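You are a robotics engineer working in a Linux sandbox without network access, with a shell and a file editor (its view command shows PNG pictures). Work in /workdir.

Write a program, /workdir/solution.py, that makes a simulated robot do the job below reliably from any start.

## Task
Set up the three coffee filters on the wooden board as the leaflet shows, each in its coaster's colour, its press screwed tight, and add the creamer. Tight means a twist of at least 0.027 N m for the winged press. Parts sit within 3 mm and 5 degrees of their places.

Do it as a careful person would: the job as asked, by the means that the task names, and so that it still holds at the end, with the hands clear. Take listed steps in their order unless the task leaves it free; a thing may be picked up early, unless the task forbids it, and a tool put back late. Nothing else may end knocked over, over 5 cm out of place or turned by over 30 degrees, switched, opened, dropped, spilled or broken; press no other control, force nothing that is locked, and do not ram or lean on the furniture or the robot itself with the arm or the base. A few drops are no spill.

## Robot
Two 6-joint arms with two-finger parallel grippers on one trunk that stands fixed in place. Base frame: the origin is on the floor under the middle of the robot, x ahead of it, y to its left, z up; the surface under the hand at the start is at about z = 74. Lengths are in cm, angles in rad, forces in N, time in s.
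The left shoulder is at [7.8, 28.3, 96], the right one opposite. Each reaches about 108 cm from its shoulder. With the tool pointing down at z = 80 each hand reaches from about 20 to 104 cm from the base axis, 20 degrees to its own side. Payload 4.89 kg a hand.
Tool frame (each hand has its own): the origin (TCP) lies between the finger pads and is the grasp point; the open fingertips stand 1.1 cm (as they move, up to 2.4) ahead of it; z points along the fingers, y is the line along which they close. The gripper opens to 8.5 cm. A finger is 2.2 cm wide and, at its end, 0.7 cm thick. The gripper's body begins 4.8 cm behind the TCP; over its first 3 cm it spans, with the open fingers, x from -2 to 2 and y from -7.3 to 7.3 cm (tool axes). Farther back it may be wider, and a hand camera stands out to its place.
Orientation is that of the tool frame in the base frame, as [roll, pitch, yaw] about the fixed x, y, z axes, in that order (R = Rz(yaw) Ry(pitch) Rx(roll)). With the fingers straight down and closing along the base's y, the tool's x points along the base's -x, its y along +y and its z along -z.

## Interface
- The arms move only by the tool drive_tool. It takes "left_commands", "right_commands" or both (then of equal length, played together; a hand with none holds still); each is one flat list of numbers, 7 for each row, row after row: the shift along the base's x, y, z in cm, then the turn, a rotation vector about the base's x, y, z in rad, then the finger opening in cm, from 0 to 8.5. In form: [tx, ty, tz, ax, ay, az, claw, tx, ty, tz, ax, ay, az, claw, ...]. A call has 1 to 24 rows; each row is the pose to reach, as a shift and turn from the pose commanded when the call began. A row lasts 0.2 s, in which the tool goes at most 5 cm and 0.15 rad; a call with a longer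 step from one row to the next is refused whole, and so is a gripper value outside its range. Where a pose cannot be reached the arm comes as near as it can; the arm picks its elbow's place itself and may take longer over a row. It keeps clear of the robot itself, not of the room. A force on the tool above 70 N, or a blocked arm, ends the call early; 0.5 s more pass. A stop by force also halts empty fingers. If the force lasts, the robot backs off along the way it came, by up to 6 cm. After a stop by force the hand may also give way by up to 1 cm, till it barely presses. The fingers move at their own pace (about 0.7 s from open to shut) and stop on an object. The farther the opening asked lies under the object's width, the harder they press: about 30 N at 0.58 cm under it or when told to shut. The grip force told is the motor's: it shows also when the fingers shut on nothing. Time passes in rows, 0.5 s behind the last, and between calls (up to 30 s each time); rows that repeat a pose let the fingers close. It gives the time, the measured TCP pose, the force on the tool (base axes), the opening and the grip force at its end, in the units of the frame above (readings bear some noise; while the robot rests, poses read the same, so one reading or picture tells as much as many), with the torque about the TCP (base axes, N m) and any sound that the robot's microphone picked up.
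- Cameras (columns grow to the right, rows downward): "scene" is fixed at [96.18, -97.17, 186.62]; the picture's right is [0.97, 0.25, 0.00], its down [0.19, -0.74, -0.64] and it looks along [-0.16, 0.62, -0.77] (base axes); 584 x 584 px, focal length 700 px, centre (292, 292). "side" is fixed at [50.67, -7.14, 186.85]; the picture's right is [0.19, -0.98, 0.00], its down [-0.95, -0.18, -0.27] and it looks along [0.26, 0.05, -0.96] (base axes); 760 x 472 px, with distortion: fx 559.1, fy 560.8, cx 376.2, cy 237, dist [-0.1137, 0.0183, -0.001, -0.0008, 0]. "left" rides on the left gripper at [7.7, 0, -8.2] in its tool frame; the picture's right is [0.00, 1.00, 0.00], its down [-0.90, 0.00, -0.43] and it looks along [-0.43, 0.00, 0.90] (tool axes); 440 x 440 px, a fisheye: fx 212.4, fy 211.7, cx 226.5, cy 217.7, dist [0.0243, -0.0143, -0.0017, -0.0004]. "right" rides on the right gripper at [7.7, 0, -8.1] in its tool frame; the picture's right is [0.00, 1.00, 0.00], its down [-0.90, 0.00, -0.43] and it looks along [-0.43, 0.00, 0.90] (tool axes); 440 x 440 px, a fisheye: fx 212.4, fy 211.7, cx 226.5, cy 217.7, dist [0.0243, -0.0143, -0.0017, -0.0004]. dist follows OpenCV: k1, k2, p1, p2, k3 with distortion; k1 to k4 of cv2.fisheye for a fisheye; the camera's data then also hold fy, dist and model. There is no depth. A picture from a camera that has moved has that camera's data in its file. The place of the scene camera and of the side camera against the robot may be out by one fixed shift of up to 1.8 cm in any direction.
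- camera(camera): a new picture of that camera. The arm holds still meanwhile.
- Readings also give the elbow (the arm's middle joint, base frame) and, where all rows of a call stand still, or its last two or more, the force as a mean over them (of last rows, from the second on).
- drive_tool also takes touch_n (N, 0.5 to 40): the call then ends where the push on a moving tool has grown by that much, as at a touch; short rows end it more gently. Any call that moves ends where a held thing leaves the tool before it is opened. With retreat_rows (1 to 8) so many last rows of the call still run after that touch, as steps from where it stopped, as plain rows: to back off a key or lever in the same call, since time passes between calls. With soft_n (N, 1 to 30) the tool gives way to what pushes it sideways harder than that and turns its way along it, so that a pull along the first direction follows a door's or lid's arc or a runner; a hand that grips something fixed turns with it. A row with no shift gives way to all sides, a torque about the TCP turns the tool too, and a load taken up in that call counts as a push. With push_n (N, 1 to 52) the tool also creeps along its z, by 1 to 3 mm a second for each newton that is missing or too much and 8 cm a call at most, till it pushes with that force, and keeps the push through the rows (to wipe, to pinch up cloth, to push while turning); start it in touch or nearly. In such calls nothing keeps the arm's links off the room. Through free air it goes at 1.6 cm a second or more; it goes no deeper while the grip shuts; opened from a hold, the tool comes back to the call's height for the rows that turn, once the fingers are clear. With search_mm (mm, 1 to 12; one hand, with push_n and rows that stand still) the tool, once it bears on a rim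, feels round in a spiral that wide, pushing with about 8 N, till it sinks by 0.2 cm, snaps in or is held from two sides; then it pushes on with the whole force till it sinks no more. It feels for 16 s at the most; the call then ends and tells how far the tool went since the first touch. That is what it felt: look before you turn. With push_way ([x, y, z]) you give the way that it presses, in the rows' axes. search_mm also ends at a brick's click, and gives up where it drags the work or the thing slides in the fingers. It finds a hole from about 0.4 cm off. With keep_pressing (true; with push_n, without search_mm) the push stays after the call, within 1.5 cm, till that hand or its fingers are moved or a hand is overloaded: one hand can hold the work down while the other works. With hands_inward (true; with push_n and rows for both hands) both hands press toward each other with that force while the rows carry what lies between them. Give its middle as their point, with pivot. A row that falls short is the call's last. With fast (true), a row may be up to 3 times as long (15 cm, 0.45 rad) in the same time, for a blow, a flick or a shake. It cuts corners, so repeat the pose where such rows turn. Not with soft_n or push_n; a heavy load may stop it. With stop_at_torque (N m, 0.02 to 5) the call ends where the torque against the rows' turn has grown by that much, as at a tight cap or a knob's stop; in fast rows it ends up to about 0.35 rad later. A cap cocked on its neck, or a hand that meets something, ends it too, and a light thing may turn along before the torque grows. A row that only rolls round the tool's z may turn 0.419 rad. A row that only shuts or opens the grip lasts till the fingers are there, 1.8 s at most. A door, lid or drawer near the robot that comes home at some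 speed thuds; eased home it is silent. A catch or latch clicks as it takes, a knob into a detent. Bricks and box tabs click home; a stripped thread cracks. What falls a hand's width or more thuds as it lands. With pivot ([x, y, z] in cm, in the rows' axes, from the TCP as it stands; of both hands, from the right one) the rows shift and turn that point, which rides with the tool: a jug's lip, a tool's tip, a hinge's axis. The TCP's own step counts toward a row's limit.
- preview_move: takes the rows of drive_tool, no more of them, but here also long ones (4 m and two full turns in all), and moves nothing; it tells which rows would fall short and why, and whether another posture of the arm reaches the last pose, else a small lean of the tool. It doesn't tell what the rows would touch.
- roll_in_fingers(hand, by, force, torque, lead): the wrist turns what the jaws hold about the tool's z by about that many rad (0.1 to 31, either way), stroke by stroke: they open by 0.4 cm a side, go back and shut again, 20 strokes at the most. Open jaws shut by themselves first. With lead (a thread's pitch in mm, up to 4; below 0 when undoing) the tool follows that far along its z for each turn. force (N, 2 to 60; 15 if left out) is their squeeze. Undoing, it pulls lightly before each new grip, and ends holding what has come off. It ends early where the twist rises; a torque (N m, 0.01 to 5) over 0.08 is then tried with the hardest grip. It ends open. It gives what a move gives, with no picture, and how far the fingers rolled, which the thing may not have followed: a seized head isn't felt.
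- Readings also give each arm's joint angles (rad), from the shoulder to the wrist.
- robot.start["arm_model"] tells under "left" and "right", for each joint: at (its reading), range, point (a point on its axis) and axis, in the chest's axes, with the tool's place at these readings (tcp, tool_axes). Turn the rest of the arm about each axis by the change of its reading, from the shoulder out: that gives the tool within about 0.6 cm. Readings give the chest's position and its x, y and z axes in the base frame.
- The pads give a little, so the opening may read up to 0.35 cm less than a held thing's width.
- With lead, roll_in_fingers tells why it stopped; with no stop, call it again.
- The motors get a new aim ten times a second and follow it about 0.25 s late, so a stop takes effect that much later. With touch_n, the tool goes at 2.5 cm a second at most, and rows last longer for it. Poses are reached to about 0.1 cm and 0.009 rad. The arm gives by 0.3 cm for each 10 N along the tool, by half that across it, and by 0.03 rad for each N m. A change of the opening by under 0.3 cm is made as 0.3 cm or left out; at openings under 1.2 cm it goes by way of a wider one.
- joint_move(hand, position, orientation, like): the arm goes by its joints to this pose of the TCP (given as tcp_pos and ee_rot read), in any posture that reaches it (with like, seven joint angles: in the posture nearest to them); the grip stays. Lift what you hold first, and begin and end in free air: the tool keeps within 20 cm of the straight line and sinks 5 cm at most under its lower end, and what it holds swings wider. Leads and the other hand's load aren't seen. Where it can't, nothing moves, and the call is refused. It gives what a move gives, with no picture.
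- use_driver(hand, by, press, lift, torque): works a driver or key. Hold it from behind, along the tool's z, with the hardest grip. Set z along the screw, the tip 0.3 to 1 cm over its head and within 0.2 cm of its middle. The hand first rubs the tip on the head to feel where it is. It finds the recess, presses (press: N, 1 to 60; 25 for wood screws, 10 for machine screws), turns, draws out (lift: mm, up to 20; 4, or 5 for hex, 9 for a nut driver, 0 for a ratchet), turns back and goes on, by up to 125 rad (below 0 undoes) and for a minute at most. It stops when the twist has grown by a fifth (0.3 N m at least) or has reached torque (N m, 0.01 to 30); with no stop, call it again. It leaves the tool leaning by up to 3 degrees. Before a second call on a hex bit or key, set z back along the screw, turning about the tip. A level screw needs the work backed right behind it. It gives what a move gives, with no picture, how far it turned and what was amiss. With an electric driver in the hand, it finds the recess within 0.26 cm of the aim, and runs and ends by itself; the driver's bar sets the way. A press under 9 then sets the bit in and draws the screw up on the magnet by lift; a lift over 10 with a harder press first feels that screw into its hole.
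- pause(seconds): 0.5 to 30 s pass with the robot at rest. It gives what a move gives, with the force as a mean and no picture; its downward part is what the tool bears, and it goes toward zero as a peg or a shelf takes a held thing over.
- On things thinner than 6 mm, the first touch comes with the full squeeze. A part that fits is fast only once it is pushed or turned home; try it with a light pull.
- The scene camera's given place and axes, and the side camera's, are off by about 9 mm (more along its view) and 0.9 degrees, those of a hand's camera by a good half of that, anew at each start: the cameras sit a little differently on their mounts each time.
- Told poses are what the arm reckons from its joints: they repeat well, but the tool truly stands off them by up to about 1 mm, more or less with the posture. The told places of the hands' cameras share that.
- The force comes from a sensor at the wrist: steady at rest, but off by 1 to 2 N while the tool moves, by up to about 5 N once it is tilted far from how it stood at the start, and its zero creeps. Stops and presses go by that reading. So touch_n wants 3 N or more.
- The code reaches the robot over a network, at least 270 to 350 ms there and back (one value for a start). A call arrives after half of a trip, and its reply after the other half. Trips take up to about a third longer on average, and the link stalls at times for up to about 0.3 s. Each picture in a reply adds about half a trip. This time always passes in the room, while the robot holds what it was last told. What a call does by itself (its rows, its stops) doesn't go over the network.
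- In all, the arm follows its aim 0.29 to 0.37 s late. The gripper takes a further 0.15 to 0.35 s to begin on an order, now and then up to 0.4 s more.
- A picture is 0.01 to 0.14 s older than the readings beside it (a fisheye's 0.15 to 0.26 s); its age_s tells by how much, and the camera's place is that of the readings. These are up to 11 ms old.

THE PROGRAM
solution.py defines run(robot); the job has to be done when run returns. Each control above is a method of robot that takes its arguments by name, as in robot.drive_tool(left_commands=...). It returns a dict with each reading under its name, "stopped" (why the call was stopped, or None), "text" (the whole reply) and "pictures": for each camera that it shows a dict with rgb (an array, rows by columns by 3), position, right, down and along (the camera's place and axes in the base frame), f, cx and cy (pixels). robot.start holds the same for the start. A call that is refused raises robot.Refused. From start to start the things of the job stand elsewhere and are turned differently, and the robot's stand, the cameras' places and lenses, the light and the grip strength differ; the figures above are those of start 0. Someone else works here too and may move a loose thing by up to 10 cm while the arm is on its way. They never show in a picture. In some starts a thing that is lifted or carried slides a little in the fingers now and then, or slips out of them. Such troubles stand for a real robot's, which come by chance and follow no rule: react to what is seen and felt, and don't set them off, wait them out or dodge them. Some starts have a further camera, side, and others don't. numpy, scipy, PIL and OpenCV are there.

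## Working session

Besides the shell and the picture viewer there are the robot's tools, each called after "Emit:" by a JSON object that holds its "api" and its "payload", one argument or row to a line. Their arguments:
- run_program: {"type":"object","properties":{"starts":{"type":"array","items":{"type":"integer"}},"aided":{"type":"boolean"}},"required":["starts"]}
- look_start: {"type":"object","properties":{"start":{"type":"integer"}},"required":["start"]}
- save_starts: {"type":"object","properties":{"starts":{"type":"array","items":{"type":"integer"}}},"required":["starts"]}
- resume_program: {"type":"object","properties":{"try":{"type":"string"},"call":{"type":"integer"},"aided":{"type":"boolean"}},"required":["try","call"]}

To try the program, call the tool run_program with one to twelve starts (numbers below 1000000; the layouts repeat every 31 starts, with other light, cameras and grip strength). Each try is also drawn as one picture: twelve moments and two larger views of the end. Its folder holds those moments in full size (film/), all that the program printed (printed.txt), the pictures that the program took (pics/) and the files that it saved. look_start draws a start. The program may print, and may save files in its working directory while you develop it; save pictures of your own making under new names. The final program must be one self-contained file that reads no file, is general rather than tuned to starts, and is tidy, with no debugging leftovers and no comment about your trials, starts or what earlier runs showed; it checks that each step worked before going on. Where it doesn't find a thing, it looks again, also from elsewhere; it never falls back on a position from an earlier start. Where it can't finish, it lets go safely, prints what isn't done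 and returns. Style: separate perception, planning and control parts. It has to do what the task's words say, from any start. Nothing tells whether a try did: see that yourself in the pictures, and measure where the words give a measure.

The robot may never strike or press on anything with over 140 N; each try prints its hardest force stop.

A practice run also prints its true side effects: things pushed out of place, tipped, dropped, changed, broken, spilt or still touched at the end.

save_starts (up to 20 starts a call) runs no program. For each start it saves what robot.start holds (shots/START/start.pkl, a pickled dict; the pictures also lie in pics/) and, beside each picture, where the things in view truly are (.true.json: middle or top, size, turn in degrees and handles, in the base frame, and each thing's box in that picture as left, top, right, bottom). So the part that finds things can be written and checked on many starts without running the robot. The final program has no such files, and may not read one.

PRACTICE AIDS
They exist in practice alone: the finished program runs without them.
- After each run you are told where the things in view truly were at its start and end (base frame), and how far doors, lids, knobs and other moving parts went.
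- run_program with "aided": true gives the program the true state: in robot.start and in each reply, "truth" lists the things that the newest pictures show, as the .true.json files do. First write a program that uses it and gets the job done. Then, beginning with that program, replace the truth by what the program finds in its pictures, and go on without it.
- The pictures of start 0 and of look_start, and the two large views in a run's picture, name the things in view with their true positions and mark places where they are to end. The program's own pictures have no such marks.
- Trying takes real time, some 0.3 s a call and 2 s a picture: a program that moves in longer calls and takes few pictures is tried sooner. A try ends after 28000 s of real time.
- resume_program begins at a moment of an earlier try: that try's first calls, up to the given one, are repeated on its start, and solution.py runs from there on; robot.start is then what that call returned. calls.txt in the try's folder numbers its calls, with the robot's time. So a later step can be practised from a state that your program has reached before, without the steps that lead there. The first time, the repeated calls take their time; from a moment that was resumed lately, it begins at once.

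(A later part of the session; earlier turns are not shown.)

Emit:
{"api": "run_program", "payload": {
  "starts": [110,111,112,113,114,115,116,117,118,119,120,121],
  "aided": false
}}

```text
start 110: the program ran to its end; ended at 1443 s after 658 calls; force stops 0; side effects: none; picture: runs/033_start110/film.png
truly, at the start (base frame, cm): short glass middle [56.7, 12.9, 77.8], turned -7.0 degrees; red drip plate middle [91.1, 4.2, 74.9], turned -102.0 degrees; red brewing cup middle [91.3, -23.7, 76.7], turned -81.0 degrees; red phin lid middle [92.3, 35.6, 75.9], turned 46.0 degrees; short glass middle [87.5, 25.8, 77.8], turned 12.0 degrees; gold drip plate middle [90.8, -12.2, 74.9], turned -71.0 degrees; gold brewing cup middle [93.9, -38.5, 76.7], turned -144.0 degrees; gold phin lid middle [55.7, 24.7, 75.9], turned -59.0 degrees; short glass middle [58.0, 1.3, 77.8], turned -10.0 degrees; blue drip plate middle [92.1, 47.3, 74.9], turned -15.0 degrees; blue brewing cup middle [81.2, -26.9, 76.7], turned -43.0 degrees; blue phin lid middle [66.9, 38.5, 75.9], turned 172.0 degrees; china creamer middle [76.6, 35.9, 76.5], turned 138.0 degrees; winged press middle [57.5, -17.0, 75.6], turned -86.0 degrees; winged press middle [58.8, -30.1, 75.6], turned -179.0 degrees; winged press middle [73.9, -40.4, 75.6], turned 89.0 degrees
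truly, at the end (base frame, cm): short glass middle [73.1, 15.5, 79.6], turned 21.0 degrees; red drip plate middle [73.0, 15.5, 83.6], turned 30.0 degrees; red brewing cup middle [73.0, 15.4, 86.3], turned 90.0 degrees; red phin lid middle [73.0, 15.5, 90.3], turned 17.0 degrees; short glass middle [73.1, -5.5, 79.6], turned -38.0 degrees; gold drip plate middle [73.0, 5.0, 83.6], turned 115.0 degrees; gold brewing cup middle [72.9, 5.0, 86.3], turned 90.0 degrees; gold phin lid middle [73.0, 4.9, 90.3], turned 2.0 degrees; short glass middle [73.0, 4.9, 79.6], turned 17.0 degrees; blue drip plate middle [73.0, -5.5, 83.6], turned -172.0 degrees; blue brewing cup middle [73.0, -5.5, 86.3], turned -92.0 degrees; blue phin lid middle [73.0, -5.5, 90.3], turned -130.0 degrees; china creamer middle [73.1, -13.0, 78.3], turned 29.0 degrees; winged press middle [72.9, 5.0, 87.4], turned 151.0 degrees; winged press middle [73.0, 15.4, 87.4], turned 162.0 degrees; winged press middle [73.0, -5.5, 87.4], turned -130.0 degrees
trouble with the creamer: it slipped out of the fingers
cpu 73.5 sim 1443.3

start 111: the program ran to its end; ended at 1421 s after 640 calls; force stops 0; side effects: none; picture: runs/033_start111/film.png
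truly, at the start (base frame, cm): short glass middle [100.2, 28.7, 77.8], turned 24.0 degrees; red drip plate middle [88.0, 1.3, 74.9], turned -62.0 degrees; red brewing cup middle [86.1, -21.4, 76.7], turned 117.0 degrees; red phin lid middle [73.0, 32.7, 75.9], turned -66.0 degrees; short glass middle [84.6, 24.3, 77.8], turned -114.0 degrees; gold drip plate middle [89.9, -10.2, 74.9], turned -92.0 degrees; gold brewing cup middle [70.3, -38.5, 76.7], turned 164.0 degrees; gold phin lid middle [101.8, 41.9, 75.9], turned -93.0 degrees; short glass middle [88.5, 33.6, 77.8], turned -66.0 degrees; blue drip plate middle [89.4, 14.0, 74.9], turned -89.0 degrees; blue brewing cup middle [72.5, -22.2, 76.7], turned -84.0 degrees; blue phin lid middle [67.7, 42.5, 75.9], turned -135.0 degrees; china creamer middle [83.2, 45.0, 76.5], turned 86.0 degrees; winged press middle [60.5, -4.4, 75.6], turned -90.0 degrees; winged press middle [81.4, -41.2, 75.6], turned -22.0 degrees; winged press middle [53.4, -12.4, 75.6], turned -141.0 degrees
truly, at the end (base frame, cm): short glass middle [73.1, -5.5, 79.6], turned -54.0 degrees; red drip plate middle [73.0, 15.4, 83.6], turned 9.0 degrees; red brewing cup middle [73.0, 15.4, 86.3], turned -92.0 degrees; red phin lid middle [73.0, 15.4, 90.3], turned -81.0 degrees; short glass middle [73.1, 15.4, 79.6], turned -86.0 degrees; gold drip plate middle [73.1, 4.9, 83.6], turned -6.0 degrees; gold brewing cup middle [73.1, 4.9, 86.3], turned -90.0 degrees; gold phin lid middle [73.0, 4.8, 90.3], turned 177.0 degrees; short glass middle [73.0, 5.0, 79.6], turned -113.0 degrees; blue drip plate middle [73.1, -5.5, 83.6], turned 99.0 degrees; blue brewing cup middle [73.1, -5.6, 86.3], turned 91.0 degrees; blue phin lid middle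 [73.0, -5.6, 90.3], turned 150.0 degrees; china creamer middle [73.0, -13.1, 78.3], turned -22.0 degrees; winged press middle [73.0, 15.4, 87.4], turned -76.0 degrees; winged press middle [73.1, -5.6, 87.4], turned 139.0 degrees; winged press middle [73.1, 4.9, 87.4], turned 72.0 degrees
cpu 92.7 sim 1421.3

start 112: the program ran to its end; ended at 1536 s after 697 calls; force stops 0; side effects: none; picture: runs/033_start112/film.png
truly, at the start (base frame, cm): short glass middle [65.9, 34.6, 77.8], turned -178.0 degrees; red drip plate middle [86.0, -6.1, 74.9], turned 7.0 degrees; red brewing cup middle [98.7, -41.2, 76.7], turned -86.0 degrees; red phin lid middle [54.7, 13.3, 75.9], turned -15.0 degrees; short glass middle [70.8, 16.6, 77.8], turned 16.0 degrees; gold drip plate middle [90.4, -27.1, 74.9], turned -59.0 degrees; gold brewing cup middle [89.1, -45.1, 76.7], turned 90.0 degrees; gold phin lid middle [53.3, 23.7, 75.9], turned 24.0 degrees; short glass middle [83.4, 20.6, 77.8], turned 167.0 degrees; blue drip plate middle [90.7, 5.1, 74.9], turned 180.0 degrees; blue brewing cup middle [77.4, -40.5, 76.7], turned 141.0 degrees; blue phin lid middle [102.1, 24.2, 75.9], turned -123.0 degrees; china creamer middle [93.6, 33.7, 76.5], turned -119.0 degrees; winged press middle [60.7, -3.8, 75.6], turned 48.0 degrees; winged press middle [55.3, -40.7, 75.6], turned -122.0 degrees; winged press middle [61.1, -30.7, 75.6], turned -90.0 degrees
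truly, at the end (base frame, cm): short glass middle [73.0, -15.6, 79.6], turned 90.0 degrees; red drip plate middle [73.0, 5.4, 83.6], turned 117.0 degrees; red brewing cup middle [73.0, 5.5, 86.3], turned 91.0 degrees; red phin lid middle [73.0, 5.4, 90.3], turned 31.0 degrees; short glass middle [73.0, 5.5, 79.6], turned 10.0 degrees; gold drip plate middle [73.0, -5.0, 83.6], turned 87.0 degrees; gold brewing cup middle [73.0, -5.0, 86.3], turned -91.0 degrees; gold phin lid middle [73.1, -4.9, 90.3], turned -50.0 degrees; short glass middle [73.0, -5.1, 79.6], turned 136.0 degrees; blue drip plate middle [73.0, -15.4, 83.6], turned -24.0 degrees; blue brewing cup middle [73.0, -15.5, 86.3], turned -90.0 degrees; blue phin lid middle [72.9, -15.4, 90.3], turned 162.0 degrees; china creamer middle [73.0, -23.1, 78.3], turned 136.0 degrees; winged press middle [73.0, -15.5, 87.4], turned 32.0 degrees; winged press middle [73.0, -5.0, 87.4], turned 140.0 degrees; winged press middle [73.0, 5.5, 87.4], turned -73.0 degrees
the glass is not where it was
trouble with the drip plate of the blue filter: it slipped out of the fingers
trouble with the press of the red filter: it slipped out of the fingers
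cpu 94.9 sim 1536.1

start 113: the program ran to its end; ended at 1517 s after 674 calls; force stops 0; side effects: none; picture: runs/033_start113/film.png
truly, at the start (base frame, cm): short glass middle [85.9, 38.0, 77.8], turned 77.0 degrees; red drip plate middle [88.9, -12.6, 74.9], turned 174.0 degrees; red brewing cup middle [77.0, -49.3, 76.7], turned -19.0 degrees; red phin lid middle [89.9, 48.9, 75.9], turned -142.0 degrees; short glass middle [104.7, 37.2, 77.8], turned -88.0 degrees; gold drip plate middle [92.2, -23.7, 74.9], turned 86.0 degrees; gold brewing cup middle [86.9, -35.1, 76.7], turned 89.0 degrees; gold phin lid middle [80.0, 26.2, 75.9], turned 10.0 degrees; short glass middle [58.8, 8.9, 77.8], turned -132.0 degrees; blue drip plate middle [89.9, 14.6, 74.9], turned 12.0 degrees; blue brewing cup middle [72.8, -29.3, 76.7], turned 169.0 degrees; blue phin lid middle [67.2, 32.8, 75.9], turned 60.0 degrees; china creamer middle [67.3, 21.7, 76.5], turned 31.0 degrees; winged press middle [90.0, -46.3, 75.6], turned -143.0 degrees; winged press middle [58.4, -36.8, 75.6], turned -116.0 degrees; winged press middle [57.0, -17.5, 75.6], turned -125.0 degrees
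truly, at the end (base frame, cm): short glass middle [73.0, 0.1, 79.6], turned 0.0 degrees; red drip plate middle [73.0, 10.5, 83.6], turned -153.0 degrees; red brewing cup middle [72.9, 10.5, 86.3], turned 90.0 degrees; red phin lid middle [72.9, 10.5, 90.3], turned 144.0 degrees; short glass middle [73.0, -10.5, 79.6], turned -166.0 degrees; gold drip plate middle [73.0, 0.0, 83.6], turned -96.0 degrees; gold brewing cup middle [73.1, -0.1, 86.3], turned -91.0 degrees; gold phin lid middle [73.0, 0.0, 90.3], turned -50.0 degrees; short glass middle [73.0, 10.6, 79.6], turned -121.0 degrees; blue drip plate middle [73.0, -10.5, 83.6], turned 6.0 degrees; blue brewing cup middle [73.0, -10.6, 86.3], turned -91.0 degrees; blue phin lid middle [73.0, -10.5, 90.3], turned 150.0 degrees; china creamer middle [73.0, -18.1, 78.3], turned -14.0 degrees; winged press middle [73.0, -10.6, 87.4], turned 95.0 degrees; winged press middle [72.9, 10.5, 87.4], turned 119.0 degrees; winged press middle [73.1, -0.1, 87.4], turned 164.0 degrees
the blue cup is no longer where it was
the table has changed
trouble with the press of the red filter: there is no clear way
trouble with putting a part down: there is no clear way
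trouble with putting a part down: there is no clear way
cpu 102.7 sim 1516.6

start 114: the program ran to its end; ended at 1559 s after 693 calls; force stops 0; side effects: none; picture: runs/033_start114/film.png
truly, at the start (base frame, cm): short glass middle [49.8, 6.5, 77.8], turned 29.0 degrees; red drip plate middle [86.8, -0.4, 74.9], turned -72.0 degrees; red brewing cup middle [93.8, -23.5, 76.7], turned 1.0 degrees; red phin lid middle [97.7, 35.9, 75.9], turned 155.0 degrees; short glass middle [77.1, 36.5, 77.8], turned 78.0 degrees; gold drip plate middle [87.2, -14.5, 74.9], turned -97.0 degrees; gold brewing cup middle [74.9, -48.4, 76.7], turned 58.0 degrees; gold phin lid middle [61.0, 9.4, 75.9], turned -80.0 degrees; short glass middle [77.6, 49.4, 77.8], turned -173.0 degrees; blue drip plate middle [78.6, 23.5, 74.9], turned 119.0 degrees; blue brewing cup middle [83.5, -34.9, 76.7], turned -77.0 degrees; blue phin lid middle [53.6, 33.5, 75.9], turned 52.0 degrees; china creamer middle [90.5, 21.7, 76.5], turned 61.0 degrees; winged press middle [68.6, -31.2, 75.6], turned -69.0 degrees; winged press middle [60.6, -2.0, 75.6], turned 1.0 degrees; winged press middle [94.5, -33.1, 75.6], turned 179.0 degrees
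truly, at the end (base frame, cm): short glass middle [73.0, 10.5, 79.6], turned 56.0 degrees; red drip plate middle [73.0, 10.4, 83.6], turned -19.0 degrees; red brewing cup middle [73.0, 10.4, 86.3], turned 90.0 degrees; red phin lid middle [73.0, 10.5, 90.3], turned 95.0 degrees; short glass middle [73.1, 0.0, 79.6], turned 16.0 degrees; gold drip plate middle [73.0, 0.0, 83.6], turned 64.0 degrees; gold brewing cup middle [73.1, -0.1, 86.3], turned -88.0 degrees; gold phin lid middle [73.0, 0.0, 90.3], turned -81.0 degrees; short glass middle [73.1, -10.5, 79.6], turned 64.0 degrees; blue drip plate middle [73.1, -10.5, 83.6], turned -177.0 degrees; blue brewing cup middle [73.1, -10.6, 86.3], turned 90.0 degrees; blue phin lid middle [73.0, -10.6, 90.3], turned 8.0 degrees; china creamer middle [73.0, -18.1, 78.3], turned -14.0 degrees; winged press middle [73.1, -10.6, 87.4], turned 162.0 degrees; winged press middle [73.1, -0.1, 87.4], turned 48.0 degrees; winged press middle [73.0, 10.4, 87.4], turned 16.0 degrees
the red drip plate is not where it was
cpu 120.9 sim 1558.6

start 115: the program ran to its end; ended at 1406 s after 651 calls; force stops 0; side effects: none; picture: runs/033_start115/film.png
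truly, at the start (base frame, cm): short glass middle [95.4, 19.5, 77.8], turned -53.0 degrees; red drip plate middle [88.0, -8.6, 74.9], turned 40.0 degrees; red brewing cup middle [89.2, -34.4, 76.7], turned 48.0 degrees; red phin lid middle [76.4, 36.1, 75.9], turned 16.0 degrees; short glass middle [85.2, 21.8, 77.8], turned -28.0 degrees; gold drip plate middle [71.5, -40.7, 74.9], turned -134.0 degrees; gold brewing cup middle [51.0, -23.2, 76.7], turned 62.0 degrees; gold phin lid middle [71.5, 19.7, 75.9], turned -124.0 degrees; short glass middle [65.5, 37.0, 77.8], turned -55.0 degrees; blue drip plate middle [89.1, 6.4, 74.9], turned -37.0 degrees; blue brewing cup middle [81.6, -49.2, 76.7], turned -88.0 degrees; blue phin lid middle [55.8, 1.1, 75.9], turned -124.0 degrees; china creamer middle [49.8, 21.7, 76.5], turned -1.0 degrees; winged press middle [60.9, -30.6, 75.6], turned -19.0 degrees; winged press middle [56.8, -42.1, 75.6], turned -6.0 degrees; winged press middle [86.5, -19.6, 75.6], turned 118.0 degrees
truly, at the end (base frame, cm): short glass middle [73.1, -5.0, 79.6], turned -116.0 degrees; red drip plate middle [73.0, 5.5, 83.6], turned -144.0 degrees; red brewing cup middle [73.1, 5.4, 86.3], turned -90.0 degrees; red phin lid middle [73.0, 5.4, 90.3], turned -43.0 degrees; short glass middle [73.1, 5.5, 79.6], turned -76.0 degrees; gold drip plate middle [73.0, -5.1, 83.6], turned 20.0 degrees; gold brewing cup middle [73.0, -5.2, 86.3], turned 89.0 degrees; gold phin lid middle [72.9, -5.2, 90.3], turned -94.0 degrees; short glass middle [73.1, -15.5, 79.6], turned -164.0 degrees; blue drip plate middle [73.0, -15.5, 83.6], turned -29.0 degrees; blue brewing cup middle [73.1, -15.6, 86.3], turned -91.0 degrees; blue phin lid middle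 [73.0, -15.6, 90.3], turned 176.0 degrees; china creamer middle [73.0, -23.0, 78.3], turned -61.0 degrees; winged press middle [73.0, -5.2, 87.4], turned -167.0 degrees; winged press middle [73.1, -15.6, 87.4], turned -163.0 degrees; winged press middle [73.1, 5.4, 87.4], turned 2.0 degrees
trouble with the press of the gold filter: it slipped out of the fingers
cpu 83.7 sim 1405.8

start 116: the program ran to its end; ended at 1507 s after 669 calls; force stops 0; side effects: none; picture: runs/033_start116/film.png
truly, at the start (base frame, cm): short glass middle [93.4, 18.6, 77.8], turned 81.0 degrees; red drip plate middle [96.0, -6.5, 74.9], turned -163.0 degrees; red brewing cup middle [88.2, -34.9, 76.7], turned 174.0 degrees; red phin lid middle [70.4, 31.0, 75.9], turned 69.0 degrees; short glass middle [96.1, 30.5, 77.8], turned 83.0 degrees; gold drip plate middle [94.7, -21.2, 74.9], turned -52.0 degrees; gold brewing cup middle [85.7, -44.3, 76.7], turned -100.0 degrees; gold phin lid middle [63.3, -1.2, 75.9], turned -90.0 degrees; short glass middle [78.8, 16.7, 77.8], turned 56.0 degrees; blue drip plate middle [95.1, 6.1, 74.9], turned -64.0 degrees; blue brewing cup middle [63.8, -24.1, 76.7], turned 56.0 degrees; blue phin lid middle [86.7, 40.0, 75.9], turned 65.0 degrees; china creamer middle [55.1, 7.6, 76.5], turned 160.0 degrees; winged press middle [58.4, -37.8, 75.6], turned 97.0 degrees; winged press middle [112.5, -35.1, 75.6], turned -69.0 degrees; winged press middle [69.1, -33.7, 75.6], turned -61.0 degrees
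truly, at the end (base frame, cm): short glass middle [78.1, -5.0, 79.6], turned 33.0 degrees; red drip plate middle [78.0, 5.5, 83.6], turned -111.0 degrees; red brewing cup middle [78.1, 5.5, 86.3], turned -90.0 degrees; red phin lid middle [78.1, 5.5, 90.3], turned 9.0 degrees; short glass middle [78.1, -15.5, 79.6], turned 8.0 degrees; gold drip plate middle [78.1, -5.0, 83.6], turned 91.0 degrees; gold brewing cup middle [78.0, -5.1, 86.3], turned -89.0 degrees; gold phin lid middle [77.9, -5.1, 90.3], turned -45.0 degrees; short glass middle [78.1, 5.5, 79.6], turned 53.0 degrees; blue drip plate middle [78.1, -15.5, 83.6], turned -19.0 degrees; blue brewing cup middle [78.1, -15.6, 86.3], turned 90.0 degrees; blue phin lid middle [78.0, -15.5, 90.3], turned -55.0 degrees; china creamer middle [78.0, -23.0, 78.3], turned -124.0 degrees; winged press middle [78.0, -5.1, 87.4], turned -59.0 degrees; winged press middle [78.1, -15.6, 87.4], turned 46.0 degrees; winged press middle [78.1, 5.5, 87.4], turned -149.0 degrees
the creamer is not where it was
cpu 89.8 sim 1507.0

start 117: the program ran to its end; ended at 1600 s after 732 calls; force stops 0; side effects: none; picture: runs/033_start117/film.png
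truly, at the start (base frame, cm): short glass middle [100.9, 20.2, 77.8], turned 176.0 degrees; red drip plate middle [86.5, -8.0, 74.9], turned -90.0 degrees; red brewing cup middle [67.6, -36.0, 76.7], turned 75.0 degrees; red phin lid middle [86.8, 32.5, 75.9], turned -171.0 degrees; short glass middle [54.4, 18.5, 77.8], turned 110.0 degrees; gold drip plate middle [90.5, -19.6, 74.9], turned 165.0 degrees; gold brewing cup middle [77.0, -42.6, 76.7], turned 176.0 degrees; gold phin lid middle [68.7, 20.3, 75.9], turned 160.0 degrees; short glass middle [86.8, 20.5, 77.8], turned 87.0 degrees; blue drip plate middle [89.8, 3.6, 74.9], turned -34.0 degrees; blue brewing cup middle [78.8, -57.5, 76.7], turned 141.0 degrees; blue phin lid middle [51.4, 29.5, 75.9], turned 19.0 degrees; china creamer middle [85.4, 45.8, 76.5], turned 104.0 degrees; winged press middle [88.9, -39.0, 75.6], turned -179.0 degrees; winged press middle [68.1, -47.1, 75.6], turned 146.0 degrees; winged press middle [90.8, -29.0, 75.6], turned -167.0 degrees
truly, at the end (base frame, cm): short glass middle [72.8, -15.5, 79.6], turned 100.0 degrees; red drip plate middle [72.9, 5.5, 83.6], turned -60.0 degrees; red brewing cup middle [73.0, 5.5, 86.3], turned 90.0 degrees; red phin lid middle [72.9, 5.5, 90.3], turned 145.0 degrees; short glass middle [72.9, -5.0, 79.6], turned 76.0 degrees; gold drip plate middle [73.0, -5.0, 83.6], turned -11.0 degrees; gold brewing cup middle [73.1, -5.0, 86.3], turned -91.0 degrees; gold phin lid middle [73.0, -5.0, 90.3], turned 130.0 degrees; short glass middle [73.0, 5.5, 79.6], turned 69.0 degrees; blue drip plate middle [72.9, -15.6, 83.6], turned 54.0 degrees; blue brewing cup middle [73.0, -15.6, 86.3], turned -88.0 degrees; blue phin lid middle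 [73.0, -15.6, 90.3], turned -27.0 degrees; china creamer middle [72.6, -23.0, 78.3], turned 98.0 degrees; winged press middle [73.0, 5.5, 87.4], turned -86.0 degrees; winged press middle [73.1, -5.0, 87.4], turned 178.0 degrees; winged press middle [73.0, -15.6, 87.4], turned 69.0 degrees
trouble with the creamer: it slipped out of the fingers
the gold drip plate is not where it was
the top of the grey stack is not as it should be
cpu 84.0 sim 1599.7

start 118: the program ran to its end; ended at 1673 s after 719 calls; force stops 0; side effects: none; picture: runs/033_start118/film.png
truly, at the start (base frame, cm): short glass middle [97.6, 24.0, 77.8], turned 102.0 degrees; red drip plate middle [86.4, -14.9, 74.9], turned -101.0 degrees; red brewing cup middle [102.7, -44.6, 76.7], turned -54.0 degrees; red phin lid middle [61.9, 19.7, 75.9], turned -88.0 degrees; short glass middle [51.8, -1.7, 77.8], turned 26.0 degrees; gold drip plate middle [87.2, -26.6, 74.9], turned 0.0 degrees; gold brewing cup middle [68.1, -60.2, 76.7], turned 151.0 degrees; gold phin lid middle [82.7, 30.2, 75.9], turned -151.0 degrees; short glass middle [80.7, 20.7, 77.8], turned 67.0 degrees; blue drip plate middle [87.8, 0.6, 74.9], turned -106.0 degrees; blue brewing cup middle [82.9, -36.6, 76.7], turned -179.0 degrees; blue phin lid middle [105.6, 13.0, 75.9], turned 68.0 degrees; china creamer middle [62.1, 8.7, 76.5], turned 93.0 degrees; winged press middle [60.9, -20.0, 75.6], turned -80.0 degrees; winged press middle [78.9, -52.7, 75.6], turned -61.0 degrees; winged press middle [74.3, -40.6, 75.6], turned -92.0 degrees
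truly, at the end (base frame, cm): short glass middle [73.0, -20.5, 79.6], turned 25.0 degrees; red drip plate middle [73.0, 0.5, 83.6], turned -79.0 degrees; red brewing cup middle [73.0, 0.4, 86.3], turned 87.0 degrees; red phin lid middle [72.9, 0.5, 90.3], turned -118.0 degrees; short glass middle [73.1, 0.5, 79.6], turned 9.0 degrees; gold drip plate middle [73.0, -10.1, 83.6], turned 75.0 degrees; gold brewing cup middle [73.0, -10.0, 86.3], turned -90.0 degrees; gold phin lid middle [73.0, -10.1, 90.3], turned 149.0 degrees; short glass middle [73.0, -10.0, 79.6], turned 17.0 degrees; blue drip plate middle [73.0, -20.6, 83.6], turned -88.0 degrees; blue brewing cup middle [73.0, -20.5, 86.3], turned -89.0 degrees; blue phin lid middle [73.0, -20.5, 90.3], turned -6.0 degrees; china creamer middle [73.0, -28.0, 78.3], turned 49.0 degrees; winged press middle [73.0, -10.0, 87.4], turned 107.0 degrees; winged press middle [73.0, -20.5, 87.4], turned 82.0 degrees; winged press middle [73.0, 0.4, 87.4], turned 88.0 degrees
trouble with the glass of the gold filter: it slipped out of the fingers
trouble with the cup of the gold filter: it slipped out of the fingers
trouble with the press of the red filter: it slipped out of the fingers
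cpu 187.6 sim 1673.3

start 119: the program ran to its end; ended at 1519 s after 652 calls; force stops 0; side effects: none; picture: runs/033_start119/film.png
truly, at the start (base frame, cm): short glass middle [61.5, 20.3, 77.8], turned -30.0 degrees; red drip plate middle [64.1, 3.9, 74.9], turned 71.0 degrees; red brewing cup middle [98.8, -40.0, 76.7], turned -78.0 degrees; red phin lid middle [73.7, 31.0, 75.9], turned -100.0 degrees; short glass middle [87.3, 29.4, 77.8], turned 48.0 degrees; gold drip plate middle [92.2, -8.1, 74.9], turned -51.0 degrees; gold brewing cup middle [96.1, -24.8, 76.7], turned -173.0 degrees; gold phin lid middle [73.5, 17.3, 75.9], turned -75.0 degrees; short glass middle [83.8, 17.1, 77.8], turned 161.0 degrees; blue drip plate middle [91.5, 4.0, 74.9], turned -90.0 degrees; blue brewing cup middle [85.4, -42.0, 76.7], turned 0.0 degrees; blue phin lid middle [93.7, 18.5, 75.9], turned -47.0 degrees; china creamer middle [95.9, 28.5, 76.5], turned -173.0 degrees; winged press middle [67.4, -16.9, 75.6], turned -78.0 degrees; winged press middle [70.5, -40.0, 75.6], turned 58.0 degrees; winged press middle [88.5, -23.1, 75.6], turned -92.0 degrees
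truly, at the end (base frame, cm): short glass middle [78.1, 5.5, 79.6], turned 12.0 degrees; red drip plate middle [78.0, 5.5, 83.6], turned 156.0 degrees; red brewing cup middle [78.1, 5.5, 86.3], turned 89.0 degrees; red phin lid middle [78.0, 5.4, 90.3], turned -130.0 degrees; short glass middle [78.1, -15.5, 79.6], turned -29.0 degrees; gold drip plate middle [78.0, -5.0, 83.6], turned -9.0 degrees; gold brewing cup middle [78.0, -5.1, 86.3], turned -92.0 degrees; gold phin lid middle [78.0, -5.0, 90.3], turned -120.0 degrees; short glass middle [78.1, -5.0, 79.6], turned 129.0 degrees; blue drip plate middle [78.0, -15.5, 83.6], turned 14.0 degrees; blue brewing cup middle [78.1, -15.5, 86.3], turned 93.0 degrees; blue phin lid middle [78.0, -15.5, 90.3], turned -107.0 degrees; china creamer middle [78.0, -23.0, 78.3], turned 127.0 degrees; winged press middle [78.1, 5.5, 87.4], turned -179.0 degrees; winged press middle [78.1, -15.5, 87.4], turned 61.0 degrees; winged press middle [78.0, -5.1, 87.4], turned 86.0 degrees
the glass is not where it was
cpu 90.3 sim 1518.9

start 120: the program ran to its end; ended at 1439 s after 657 calls; force stops 0; side effects: none; picture: runs/033_start120/film.png
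truly, at the start (base frame, cm): short glass middle [89.5, 17.2, 77.8], turned -88.0 degrees; red drip plate middle [90.6, -8.4, 74.9], turned -11.0 degrees; red brewing cup middle [72.0, -33.5, 76.7], turned -149.0 degrees; red phin lid middle [76.7, 31.7, 75.9], turned 139.0 degrees; short glass middle [94.6, 37.1, 77.8], turned -80.0 degrees; gold drip plate middle [88.3, -27.0, 74.9], turned -92.0 degrees; gold brewing cup middle [82.6, -57.0, 76.7], turned 158.0 degrees; gold phin lid middle [58.0, 10.4, 75.9], turned 27.0 degrees; short glass middle [75.0, 22.3, 77.8], turned -82.0 degrees; blue drip plate middle [90.1, 4.0, 74.9], turned -105.0 degrees; blue brewing cup middle [56.3, -41.1, 76.7], turned 2.0 degrees; blue phin lid middle [61.3, 22.2, 75.9], turned -78.0 degrees; china creamer middle [96.0, 27.9, 76.5], turned 14.0 degrees; winged press middle [60.1, -13.4, 75.6], turned 78.0 degrees; winged press middle [91.9, -42.8, 75.6], turned 171.0 degrees; winged press middle [98.3, -28.9, 75.6], turned 63.0 degrees
truly, at the end (base frame, cm): short glass middle [73.1, -5.0, 79.6], turned -150.0 degrees; red drip plate middle [73.0, 5.4, 83.6], turned 158.0 degrees; red brewing cup middle [73.0, 5.4, 86.3], turned 90.0 degrees; red phin lid middle [72.9, 5.5, 90.3], turned 93.0 degrees; short glass middle [73.1, -15.5, 79.6], turned 173.0 degrees; gold drip plate middle [73.0, -5.0, 83.6], turned -114.0 degrees; gold brewing cup middle [73.1, -5.0, 86.3], turned -90.0 degrees; gold phin lid middle [73.1, -5.0, 90.3], turned -2.0 degrees; short glass middle [73.0, 5.4, 79.6], turned -98.0 degrees; blue drip plate middle [73.1, -15.5, 83.6], turned -11.0 degrees; blue brewing cup middle [73.1, -15.6, 86.3], turned 94.0 degrees; blue phin lid middle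 [73.1, -15.5, 90.3], turned -153.0 degrees; china creamer middle [73.0, -23.1, 78.3], turned -90.0 degrees; winged press middle [73.0, 5.4, 87.4], turned -1.0 degrees; winged press middle [73.1, -5.0, 87.4], turned -59.0 degrees; winged press middle [73.1, -15.6, 87.4], turned 67.0 degrees
cpu 83.0 sim 1439.2

start 121: the program ran to its end; ended at 1538 s after 679 calls; force stops 0; side effects: none; picture: runs/033_start121/film.png
truly, at the start (base frame, cm): short glass middle [87.5, 19.3, 77.8], turned -178.0 degrees; red drip plate middle [86.6, -4.7, 74.9], turned -91.0 degrees; red brewing cup middle [87.0, -38.4, 76.7], turned -114.0 degrees; red phin lid middle [66.9, 28.9, 75.9], turned -90.0 degrees; short glass middle [66.5, 19.8, 77.8], turned 74.0 degrees; gold drip plate middle [66.0, -35.3, 74.9], turned 141.0 degrees; gold brewing cup middle [89.8, -18.9, 76.7], turned -13.0 degrees; gold phin lid middle [98.0, 20.4, 75.9], turned 175.0 degrees; short glass middle [78.3, 23.3, 77.8], turned -128.0 degrees; blue drip plate middle [86.6, 6.6, 74.9], turned -62.0 degrees; blue brewing cup middle [100.9, -38.5, 76.7], turned -176.0 degrees; blue phin lid middle [60.5, 3.1, 75.9], turned -172.0 degrees; china creamer middle [83.5, 40.2, 76.5], turned -51.0 degrees; winged press middle [64.3, -50.1, 75.6], turned -42.0 degrees; winged press middle [58.6, -4.7, 75.6], turned 124.0 degrees; winged press middle [77.9, -47.2, 75.6], turned 79.0 degrees
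truly, at the end (base frame, cm): short glass middle [73.1, -5.1, 79.6], turned 150.0 degrees; red drip plate middle [73.1, 5.5, 83.6], turned 53.0 degrees; red brewing cup middle [73.1, 5.4, 86.3], turned 90.0 degrees; red phin lid middle [73.0, 5.5, 90.3], turned -150.0 degrees; short glass middle [73.1, 5.5, 79.6], turned 43.0 degrees; gold drip plate middle [73.0, -5.1, 83.6], turned -78.0 degrees; gold brewing cup middle [73.0, -5.1, 86.3], turned 88.0 degrees; gold phin lid middle [72.9, -5.0, 90.3], turned 129.0 degrees; short glass middle [73.1, -15.5, 79.6], turned -176.0 degrees; blue drip plate middle [73.1, -15.5, 83.6], turned -101.0 degrees; blue brewing cup middle [73.1, -15.6, 86.3], turned -92.0 degrees; blue phin lid middle [73.1, -15.5, 90.3], turned 129.0 degrees; china creamer middle [73.0, -23.0, 78.3], turned 176.0 degrees; winged press middle [73.1, -15.6, 87.4], turned 25.0 degrees; winged press middle [73.1, 5.4, 87.4], turned -64.0 degrees; winged press middle [73.0, -5.1, 87.4], turned 25.0 degrees
the gold cup is not where it was
trouble with the press of the red filter: there is no clear way
cpu 81.9 sim 1537.8
```

```bash
cd /workdir && n=$(grep -n "slipped" runs/033_start117/trace.txt | head -1 | cut -d: -f1); sed -n "$((n-14)),$((n+75))p" runs/033_start117/trace.txt | cut -c1-210; grep -n "grey stack\|creamer" runs/033_start117/trace.txt | cut -c1-160
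```

```text
[  72   161.1] L 15 {'touch_n': 3.0} [73.05 -5.06 82.62] [-30.  -0.  -0.] w 4.84 5.64 18.9 F [ 0.1 -0.1  0.4] Tz 0.02 stopped in row 11 (left hand):  feel_to<<genexpr><bring<set_up
[  73   162.6] L 1  [73.05 -5.06 82.62] [-30.  -0.  -0.] w 7.04 7.04 0.0 F [ 0.7  0.  -0.1] Tz 0.01   open_to<release<set_up<attempt
[  74   164.9] L 7  [73.01 -5.05 88.64] [-30.  -0.  -0.] w 7.04 7.04 0.1 F [ 0.3  0.2 -0.6] Tz -0.01   follow<shift_to<release<set_up
[  75   164.9] LOOK 26 left set_up<attempt<work<do
[  75   164.9]    STACK 1 glass {'loose': True} [ 0.03 -0.13 -0.07] support 0.71
[  75   164.9] PRINT done: the glass of the gold filter
[  76   170.9] L 19  [84.58 42.78 85.51] [75. 42. -0.] w 7.04 7.04 0.0 F [-0.2 -1.  -0.5] Tz -0.01   follow<go<grasp<pick
[  77   170.9] LOOK 27 left grasp<pick<fetch<set_up
[  78   172.9] L 1  [84.6  42.79 85.48] [75. 42. -0.] w 6.56 6.56 0.0 F [ 0.  -0.6 -0.9] Tz 0.02   open_to<grasp<pick<fetch
[  79   174.8] L 4  [84.77 43.44 83.69] [75. 42. -0.] w 6.56 6.56 0.1 F [ 0.3 -0.5 -0.3] Tz 0.04   follow<shift_to<grasp<pick
[  80   178.1] L 12 {'touch_n': 4.0} [85.31 45.29 78.91] [75. 42.  0.] w 6.56 6.56 0.1 F [-0.1 -0.7 -0.2] Tz 0.01   feel_to<grasp<pick<fetch
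[  81   178.1] LOOK 28 left grasp<pick<fetch<set_up
[  82   180.9] L 1  [85.32 45.3  78.93] [74. 42.  1.] w 3.76 4.52 18.6 F [-0.1 -0.9 -0.5] Tz 0.01   open_to<close_on<grasp<pick
[  83   182.7] L 6  [85.28 45.25 82.19] [74. 42.  1.] w 3.76 3.64 0.1 F [ 0.  -0.3 -0.4] Tz -0.01 stopped in row 6 (left hand):   follow<shift_to<pick<fetch
[  83   182.7] PRINT trouble with the creamer: it slipped out of the fingers
[  84   184.2] L 1  [85.29 45.26 82.2 ] [74. 42.  1.] w 5.36 5.36 0.1 F [ 0.4 -0.5 -0.9] Tz 0.04   open_to<free_hand<recover<attempt
[  85   186.5] L 7  [84.65 42.82 88.72] [74. 42.  1.] w 5.36 5.36 0.0 F [-0.5 -0.3 -0.8] Tz -0.06   follow<shift_to<recover<attempt
[  86   188.9] L 7  [85.27 37.38 95.5 ] [90. 20. -0.] w 5.36 5.36 0.1 F [ 0.3  0.2 -0.1] Tz 0.0   follow<go<look_at<circle_round
[  87   190.6] L 1  [85.26 37.38 95.52] [90. 20. -0.] w 8.5 8.52 0.1 F [ 0.2 -0.1 -0.2] Tz 0.0   open_to<look_at<circle_round<search
[  88   190.6] LOOK 29 left look_at<circle_round<search<inspect
[  89   194.0] L 10  [77.16 37.14 93.85] [45. 30.  0.] w 8.5 8.52 0.1 F [ 0.6 -0.2 -0.7] Tz 0.04   follow<go<look_at<circle_round
[  90   194.0] LOOK 30 left look_at<circle_round<search<inspect
[  91   198.7] L 13  [ 64.89  14.31 104.  ] [4. 9. 0.] w 8.5 8.52 0.0 F [ 0.6  0.2 -0.6] Tz -0.01   follow<go<look_at<circle_round
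[  92   203.2] L 18  [88.07 36.88 88.76] [-75. -30.  -0.] w 8.5 8.52 0.1 F [ 0.2 -0.2  0.1] Tz 0.02   follow<go<look_at<circle_round
[  93   203.2] LOOK 31 left look_at<circle_round<search<inspect
[  94   209.8] L 24  [ 79.7   39.97 101.32] [45. 40. -0.] w 8.5 8.52 0.1 F [-0.5 -0.9 -1.2] Tz 0.01   follow<go<look_at<circle_round
[  95   211.9] L 6  [79.79 39.89 89.33] [45. 40.  0.] w 8.5 8.52 0.0 F [ 0.1 -0.6 -0.6] Tz 0.05   follow<go<look_at<circle_round
[  96   211.9] LOOK 32 left look_at<circle_round<search<inspect
[  97   216.9] L 16  [ 68.34  16.26 101.71] [-18.   3.   0.] w 8.5 8.52 0.0 F [ 0.3  0.4 -0.4] Tz 0.01   follow<go<look_at<circle_round
[  98   221.0] L 16  [87.93 36.92 88.73] [-75. -30.   0.] w 8.5 8.52 0.1 F [ 0.6 -0.1 -0.2] Tz 0.03   follow<go<look_at<circle_round
[  99   221.0] LOOK 33 left look_at<circle_round<search<inspect
[ 100   227.6] L 18  [77.42 22.87 91.06] [25. 18.  0.] w 8.5 8.52 0.2 F [ 0.8 -0.1 -1. ] Tz 0.02   follow<go<grasp<pick
[ 101   231.3] L 14  [84.71 42.63 85.47] [75. 42.  0.] w 8.5 8.52 0.1 F [ 0.  -0.1 -0.5] Tz 0.0   follow<go<grasp<pick
[ 102   231.3] LOOK 34 left grasp<pick<fetch<set_up
[ 103   233.3] L 1  [84.71 42.63 85.48] [75. 42.  0.] w 6.56 6.64 0.0 F [ 0.1 -0.3 -0.3] Tz 0.02   open_to<grasp<pick<fetch
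[ 104   235.0] L 4  [84.88 43.38 83.65] [75. 42.  0.] w 6.56 6.64 0.0 F [ 0.  -0.4  0. ] Tz 0.0   follow<shift_to<grasp<pick
[ 105   238.3] L 12 {'touch_n': 4.0} [85.37 45.18 79.  ] [75. 42.  0.] w 6.56 6.64 0.1 F [ 0.  -0.4  0. ] Tz -0.01   feel_to<grasp<pick<fetch
[ 106   238.3] LOOK 35 left grasp<pick<fetch<set_up
[ 107   241.1] L 1  [85.36 45.18 78.99] [75. 42. -0.] w 3.76 4.48 19.2 F [ 0.  -0.3 -0.1] Tz 0.01   open_to<close_on<grasp<pick
[ 108   243.2] L 6  [85.35 45.17 82.19] [75. 42. -0.] w 3.76 4.48 18.8 F [ 0.1  0.  -1.4] Tz -0.02   follow<shift_to<pick<fetch
[ 109   247.7] L 16  [62.07 25.31 83.3 ] [41. 42.  0.] w 3.76 4.48 18.6 F [ 0.5 -0.1 -1.4] Tz 0.04   follow<go<aim<bring
[ 110   251.8] L 16  [38.81  5.45 85.24] [ 8. 42. -1.] w 3.76 4.48 18.8 F [ 0.1  0.4 -2.2] Tz -0.06   follow<go<aim<bring
[ 111   256.5] L 19  [ 75.96 -24.42  86.54] [-45.  42.  -1.] w 3.76 4.48 18.4 F [ 0.5  1.9 -1.2] Tz -0.15   follow<go<aim<bring
[ 112   256.5] LOOK 36 left aim<bring<set_up<attempt
[ 112   256.5]    LOAD moved [ 0.19 -0.04 -0.2 ] [ 0.   0.4 -0. ]
[ 112   256.5]    STACK 1 coaster {} [ 0.   -0.02 -0.  ] support 0.82
[ 113   261.0] L 13  [ 72.72 -22.69  85.05] [-44.  42.   0.] w 3.76 4.48 18.1 F [ 0.5  1.6 -0.7] Tz -0.12   follow<go<bring<set_up
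[ 114   263.1] L 6 {'touch_n': 3.0} [ 72.71 -22.66  82.53] [-45.  43.  -0.] w 3.76 4.48 18.5 F [ 0.3  1.4 -0.5] Tz -0.11   feel_to<<genexpr><bring<set_up
[ 115   265.2] L 15 {'touch_n': 3.0} [ 72.74 -22.63  81.66] [-45.  43.  -0.] w 3.76 4.48 18.9 F [ 0.4  1.2 -1.1] Tz -0.12 stopped in row 6 (left hand):   feel_to<<genexpr><bring<set_up
[ 116   282.4] L 1 {'push_n': 4, 'search_mm': 3, 'push_way': [0, 0, -1]} [ 72.15 -22.45  80.99] [-44.  43.  -1.] w 3.76 4.48 18.4 F [ 0.2  1.8 -0.1] Tz -0.12 stopped in row 1 (left hand):   feel_for_hole<work_i
[ 117   283.9] L 1  [ 72.14 -22.47  80.99] [-44.  43.  -1.] w 5.88 5.92 0.1 F [ 0.3  1.5 -0.1] Tz -0.13   open_to<release<set_up<attempt
[ 118   286.2] L 7  [ 70.59 -20.87  86.55] [-44.  43.  -1.] w 5.88 5.92 0.1 F [ 0.1  1.6 -0.7] Tz -0.13   follow<shift_to<release<set_up
[ 119   286.2] LOOK 37 left set_up<attempt<work<do
[ 119   286.2]    STACK 1 creamer {'loose': True} [-0.44 -0.01  0.02] support 0.62
[ 119   286.2] PRINT done: the creamer
[ 120   288.7] L 1  [ 70.59 -20.88  86.55] [-44.  43.  -1.] w 7.64 7.72 0.0 F [ 0.2  1.3 -0.7] Tz -0.11   open_to<grasp<pick<fetch
[ 121   292.6] L 15  [99.54 21.51 87.89] [-45.  25.  -0.] w 7.64 7.72 0.1 F [0.2 1.2 0. ] Tz -0.05   follow<go<grasp<pick
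[ 122   292.6] LOOK 38 left grasp<pick<fetch<set_up
[ 123   294.8] L 4  [100.04  21.15  85.96] [-45.  25.   0.] w 7.64 7.72 0.0 F [ 0.2  1.1 -0.1] Tz -0.06   follow<shift_to<grasp<pick
[ 124   298.1] L 12 {'touch_n': 4.0} [100.72  20.35  81.12] [-45.  25.  -0.] w 7.64 7.72 0.0 F [0.3 1.2 0.4] Tz -0.05   feel_to<grasp<pick<fetch
[ 125   298.1] LOOK 39 left grasp<pick<fetch<set_up
[ 126   300.8] L 1  [100.71  20.36  81.14] [-45.  25.  -0.] w 4.84 5.64 19.1 F [0.3 1.3 0. ] Tz -0.05   open_to<close_on<grasp<pick
[ 127   302.9] L 6  [100.7   20.35  84.61] [-45.  25.  -0.] w 4.84 5.64 18.9 F [ 0.3  0.9 -2. ] Tz -0.06   follow<shift_to<pick<fetch
[ 128   308.6] L 19  [60.66 15.53 87.48] [-98.  25.  -0.] w 4.84 5.64 18.6 F [ 1.   1.6 -0.2] Tz -0.05   follow<go<aim<bring
[ 129   312.9] L 17  [ 69.65 -17.14  88.94] [-120.   25.   -0.] w 4.84 5.64 19.0 F [ 0.8  1.6 -0.1] Tz 0.02   follow<go<aim<bring
[ 130   312.9] LOOK 40 left aim<bring<set_up<attempt
[ 130   312.9]    LOAD moved [-0.01 -0.05 -0.07] [ 0.  -0.1 -0. ]
[ 130   312.9]    STACK 1 blue coaster {} [-0.36 -0.06  0.01] support 0.8
[ 131   315.8] L 5  [ 72.89 -15.4   87.35] [-120.   25.   -0.] w 4.84 5.64 19.6 F [ 0.5  1.6 -0.1] Tz 0.02   follow<go<bring<set_up
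[ 132   317.9] L 6 {'touch_n': 3.0} [ 72.74 -15.32  84.71] [-120.   25.   -0.] w 4.84 5.64 18.7 F [0.4 1.7 0.1] Tz 0.05   feel_to<<genexpr><bring<set_up
[ 133   320.8] L 15 {'touch_n': 3.0} [ 72.84 -15.32  82.95] [-120.   25.   -0.] w 4.84 5.64 19.2 F [0.1 1.7 1.8] Tz 0.05 stopped in row 11 (left hand):  feel_to<<genexpr><bring<set_up
[ 134   322.3] L 1  [ 72.84 -15.32  82.95] [-120.   25.   -0.] w 7.04 7.04 0.0 F [0.3 1.7 1.1] Tz 0.04   open_to<release<set_up<attempt
[ 135   324.6] L 7  [ 73.48 -14.19  88.79] [-120.   25.   -0.] w 7.04 7.04 0.1 F [0.9 1.2 0.4] Tz -0.02   follow<shift_to<release<set_up
[ 136   324.6] LOOK 41 left set_up<attempt<work<do
[ 136   324.6]    STACK 1 glass {'loose': True} [-0.01 -0.03 -0.01] support 0.57
[ 136   324.6] PRINT done: the glass of the blue filter
[ 137   330.6] L 20  [ 42.02  24.93 102.96] [ 0. -0.  0.] w 7.04 7.04 0.0 F [ 0.5  0.4 -0.1] Tz -0.02   follow<go<use<grasp
[ 138   334.5] R 15  [86.51 -8.02 84.07] [15. -0.  0.] w 8.5 8.52 0.1 F [-0.1  0.7 -0.1] Tz 0.01   follow<go<grasp<pick
[ 139   334.5] LOOK 42 right grasp<pick<fetch<set_up
[ 140   336.5] R 1  [86.51 -8.02 84.07] [15. -0.  0.] w 7.8 7.8 0.0 F [-0.3  0.7  0. ] Tz 0.0   open_to<grasp<pick<fetch
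[ 141   338.2] R 4  [86.49 -7.91 82.15] [15. -0. -0.] w 7.8 7.8 0.0 F [0.4 0.6 0.3] Tz 0.02   follow<shift_to<grasp<pick
[ 142   341.6] R 12 {'touch_n': 4.0} [86.49 -8.01 77.07] [15.  0.  0.] w 7.8 7.8 0.1 F [0.1 0.3 0.2] Tz 0.01   feel_to<grasp<pick<fetch
[ 143   341.6] LOOK 43 right grasp<pick<fetch<set_up
[ 144   344.4] R 1  [86.5  -8.02 77.11] [15.  0.  0.] w 5.0 5.76 18.4 F [0.3 0.3 0.3] Tz 0.0   open_to<close_on<grasp<pick
[ 145   346.6] R 6  [86.5  -8.01 80.12] [15.  0.  0.] w 5.0 5.76 18.8 F [-0.2  0.6 -0.6] Tz 0.0   follow<shift_to<pick<fetch
[ 146   350.2] R 13  [78.58  8.74 89.29] [45.  0.  0.] w 5.0 5.76 18.7 F [ 0.1  0.3 -0.5] Tz 0.01   follow<go<aim<bring
[ 147   350.2] LOOK 44 right aim<bring<set_up<attempt
[ 147   350.2]    LOAD moved [-0.02  0.04 -0.  ] [-0.  -0.6 -0. ]
[ 147   350.2]    STACK 1 glass {} [-0.15 -0.09 -0.05] support 0.78
[ 148   354.9] R 14  [72.9   5.44 87.76] [45. -0.  0.] w 5.0 5.76 18.7 F [ 0.1  0.5 -0.1] Tz -0.01   follow<go<bring<set_up
92:[  83   182.7] PRINT trouble with the creamer: it slipped out of the fingers
131:[ 119   286.2]    STACK 1 creamer {'loose': True} [-0.44 -0.01  0.02] support 0.62
132:[ 119   286.2] PRINT done: the creamer
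791:[ 661  1434.5]    STACK 3 creamer {'loose': True} [-0.57 -0.09  0.04] support 0.73
792:[ 661  1434.5]    STACK 3 creamer {'loose': True} [-0.57 -0.09  0.04] support 0.73
793:[ 661  1434.5] PRINT the top of the grey stack is not as it should be
825:[ 690  1502.5] PRINT done: taking the creamer off the board
844:[ 706  1544.0]    STACK 1 creamer {'loose': True} [ 0.06 -0.05  0.02] support 0.72
845:[ 706  1544.0] PRINT done: the creamer
874:[ 731  1594.9]    STACK 3 creamer {'loose': True} [ 0.11 -0.09  0.06] support 0.74
```

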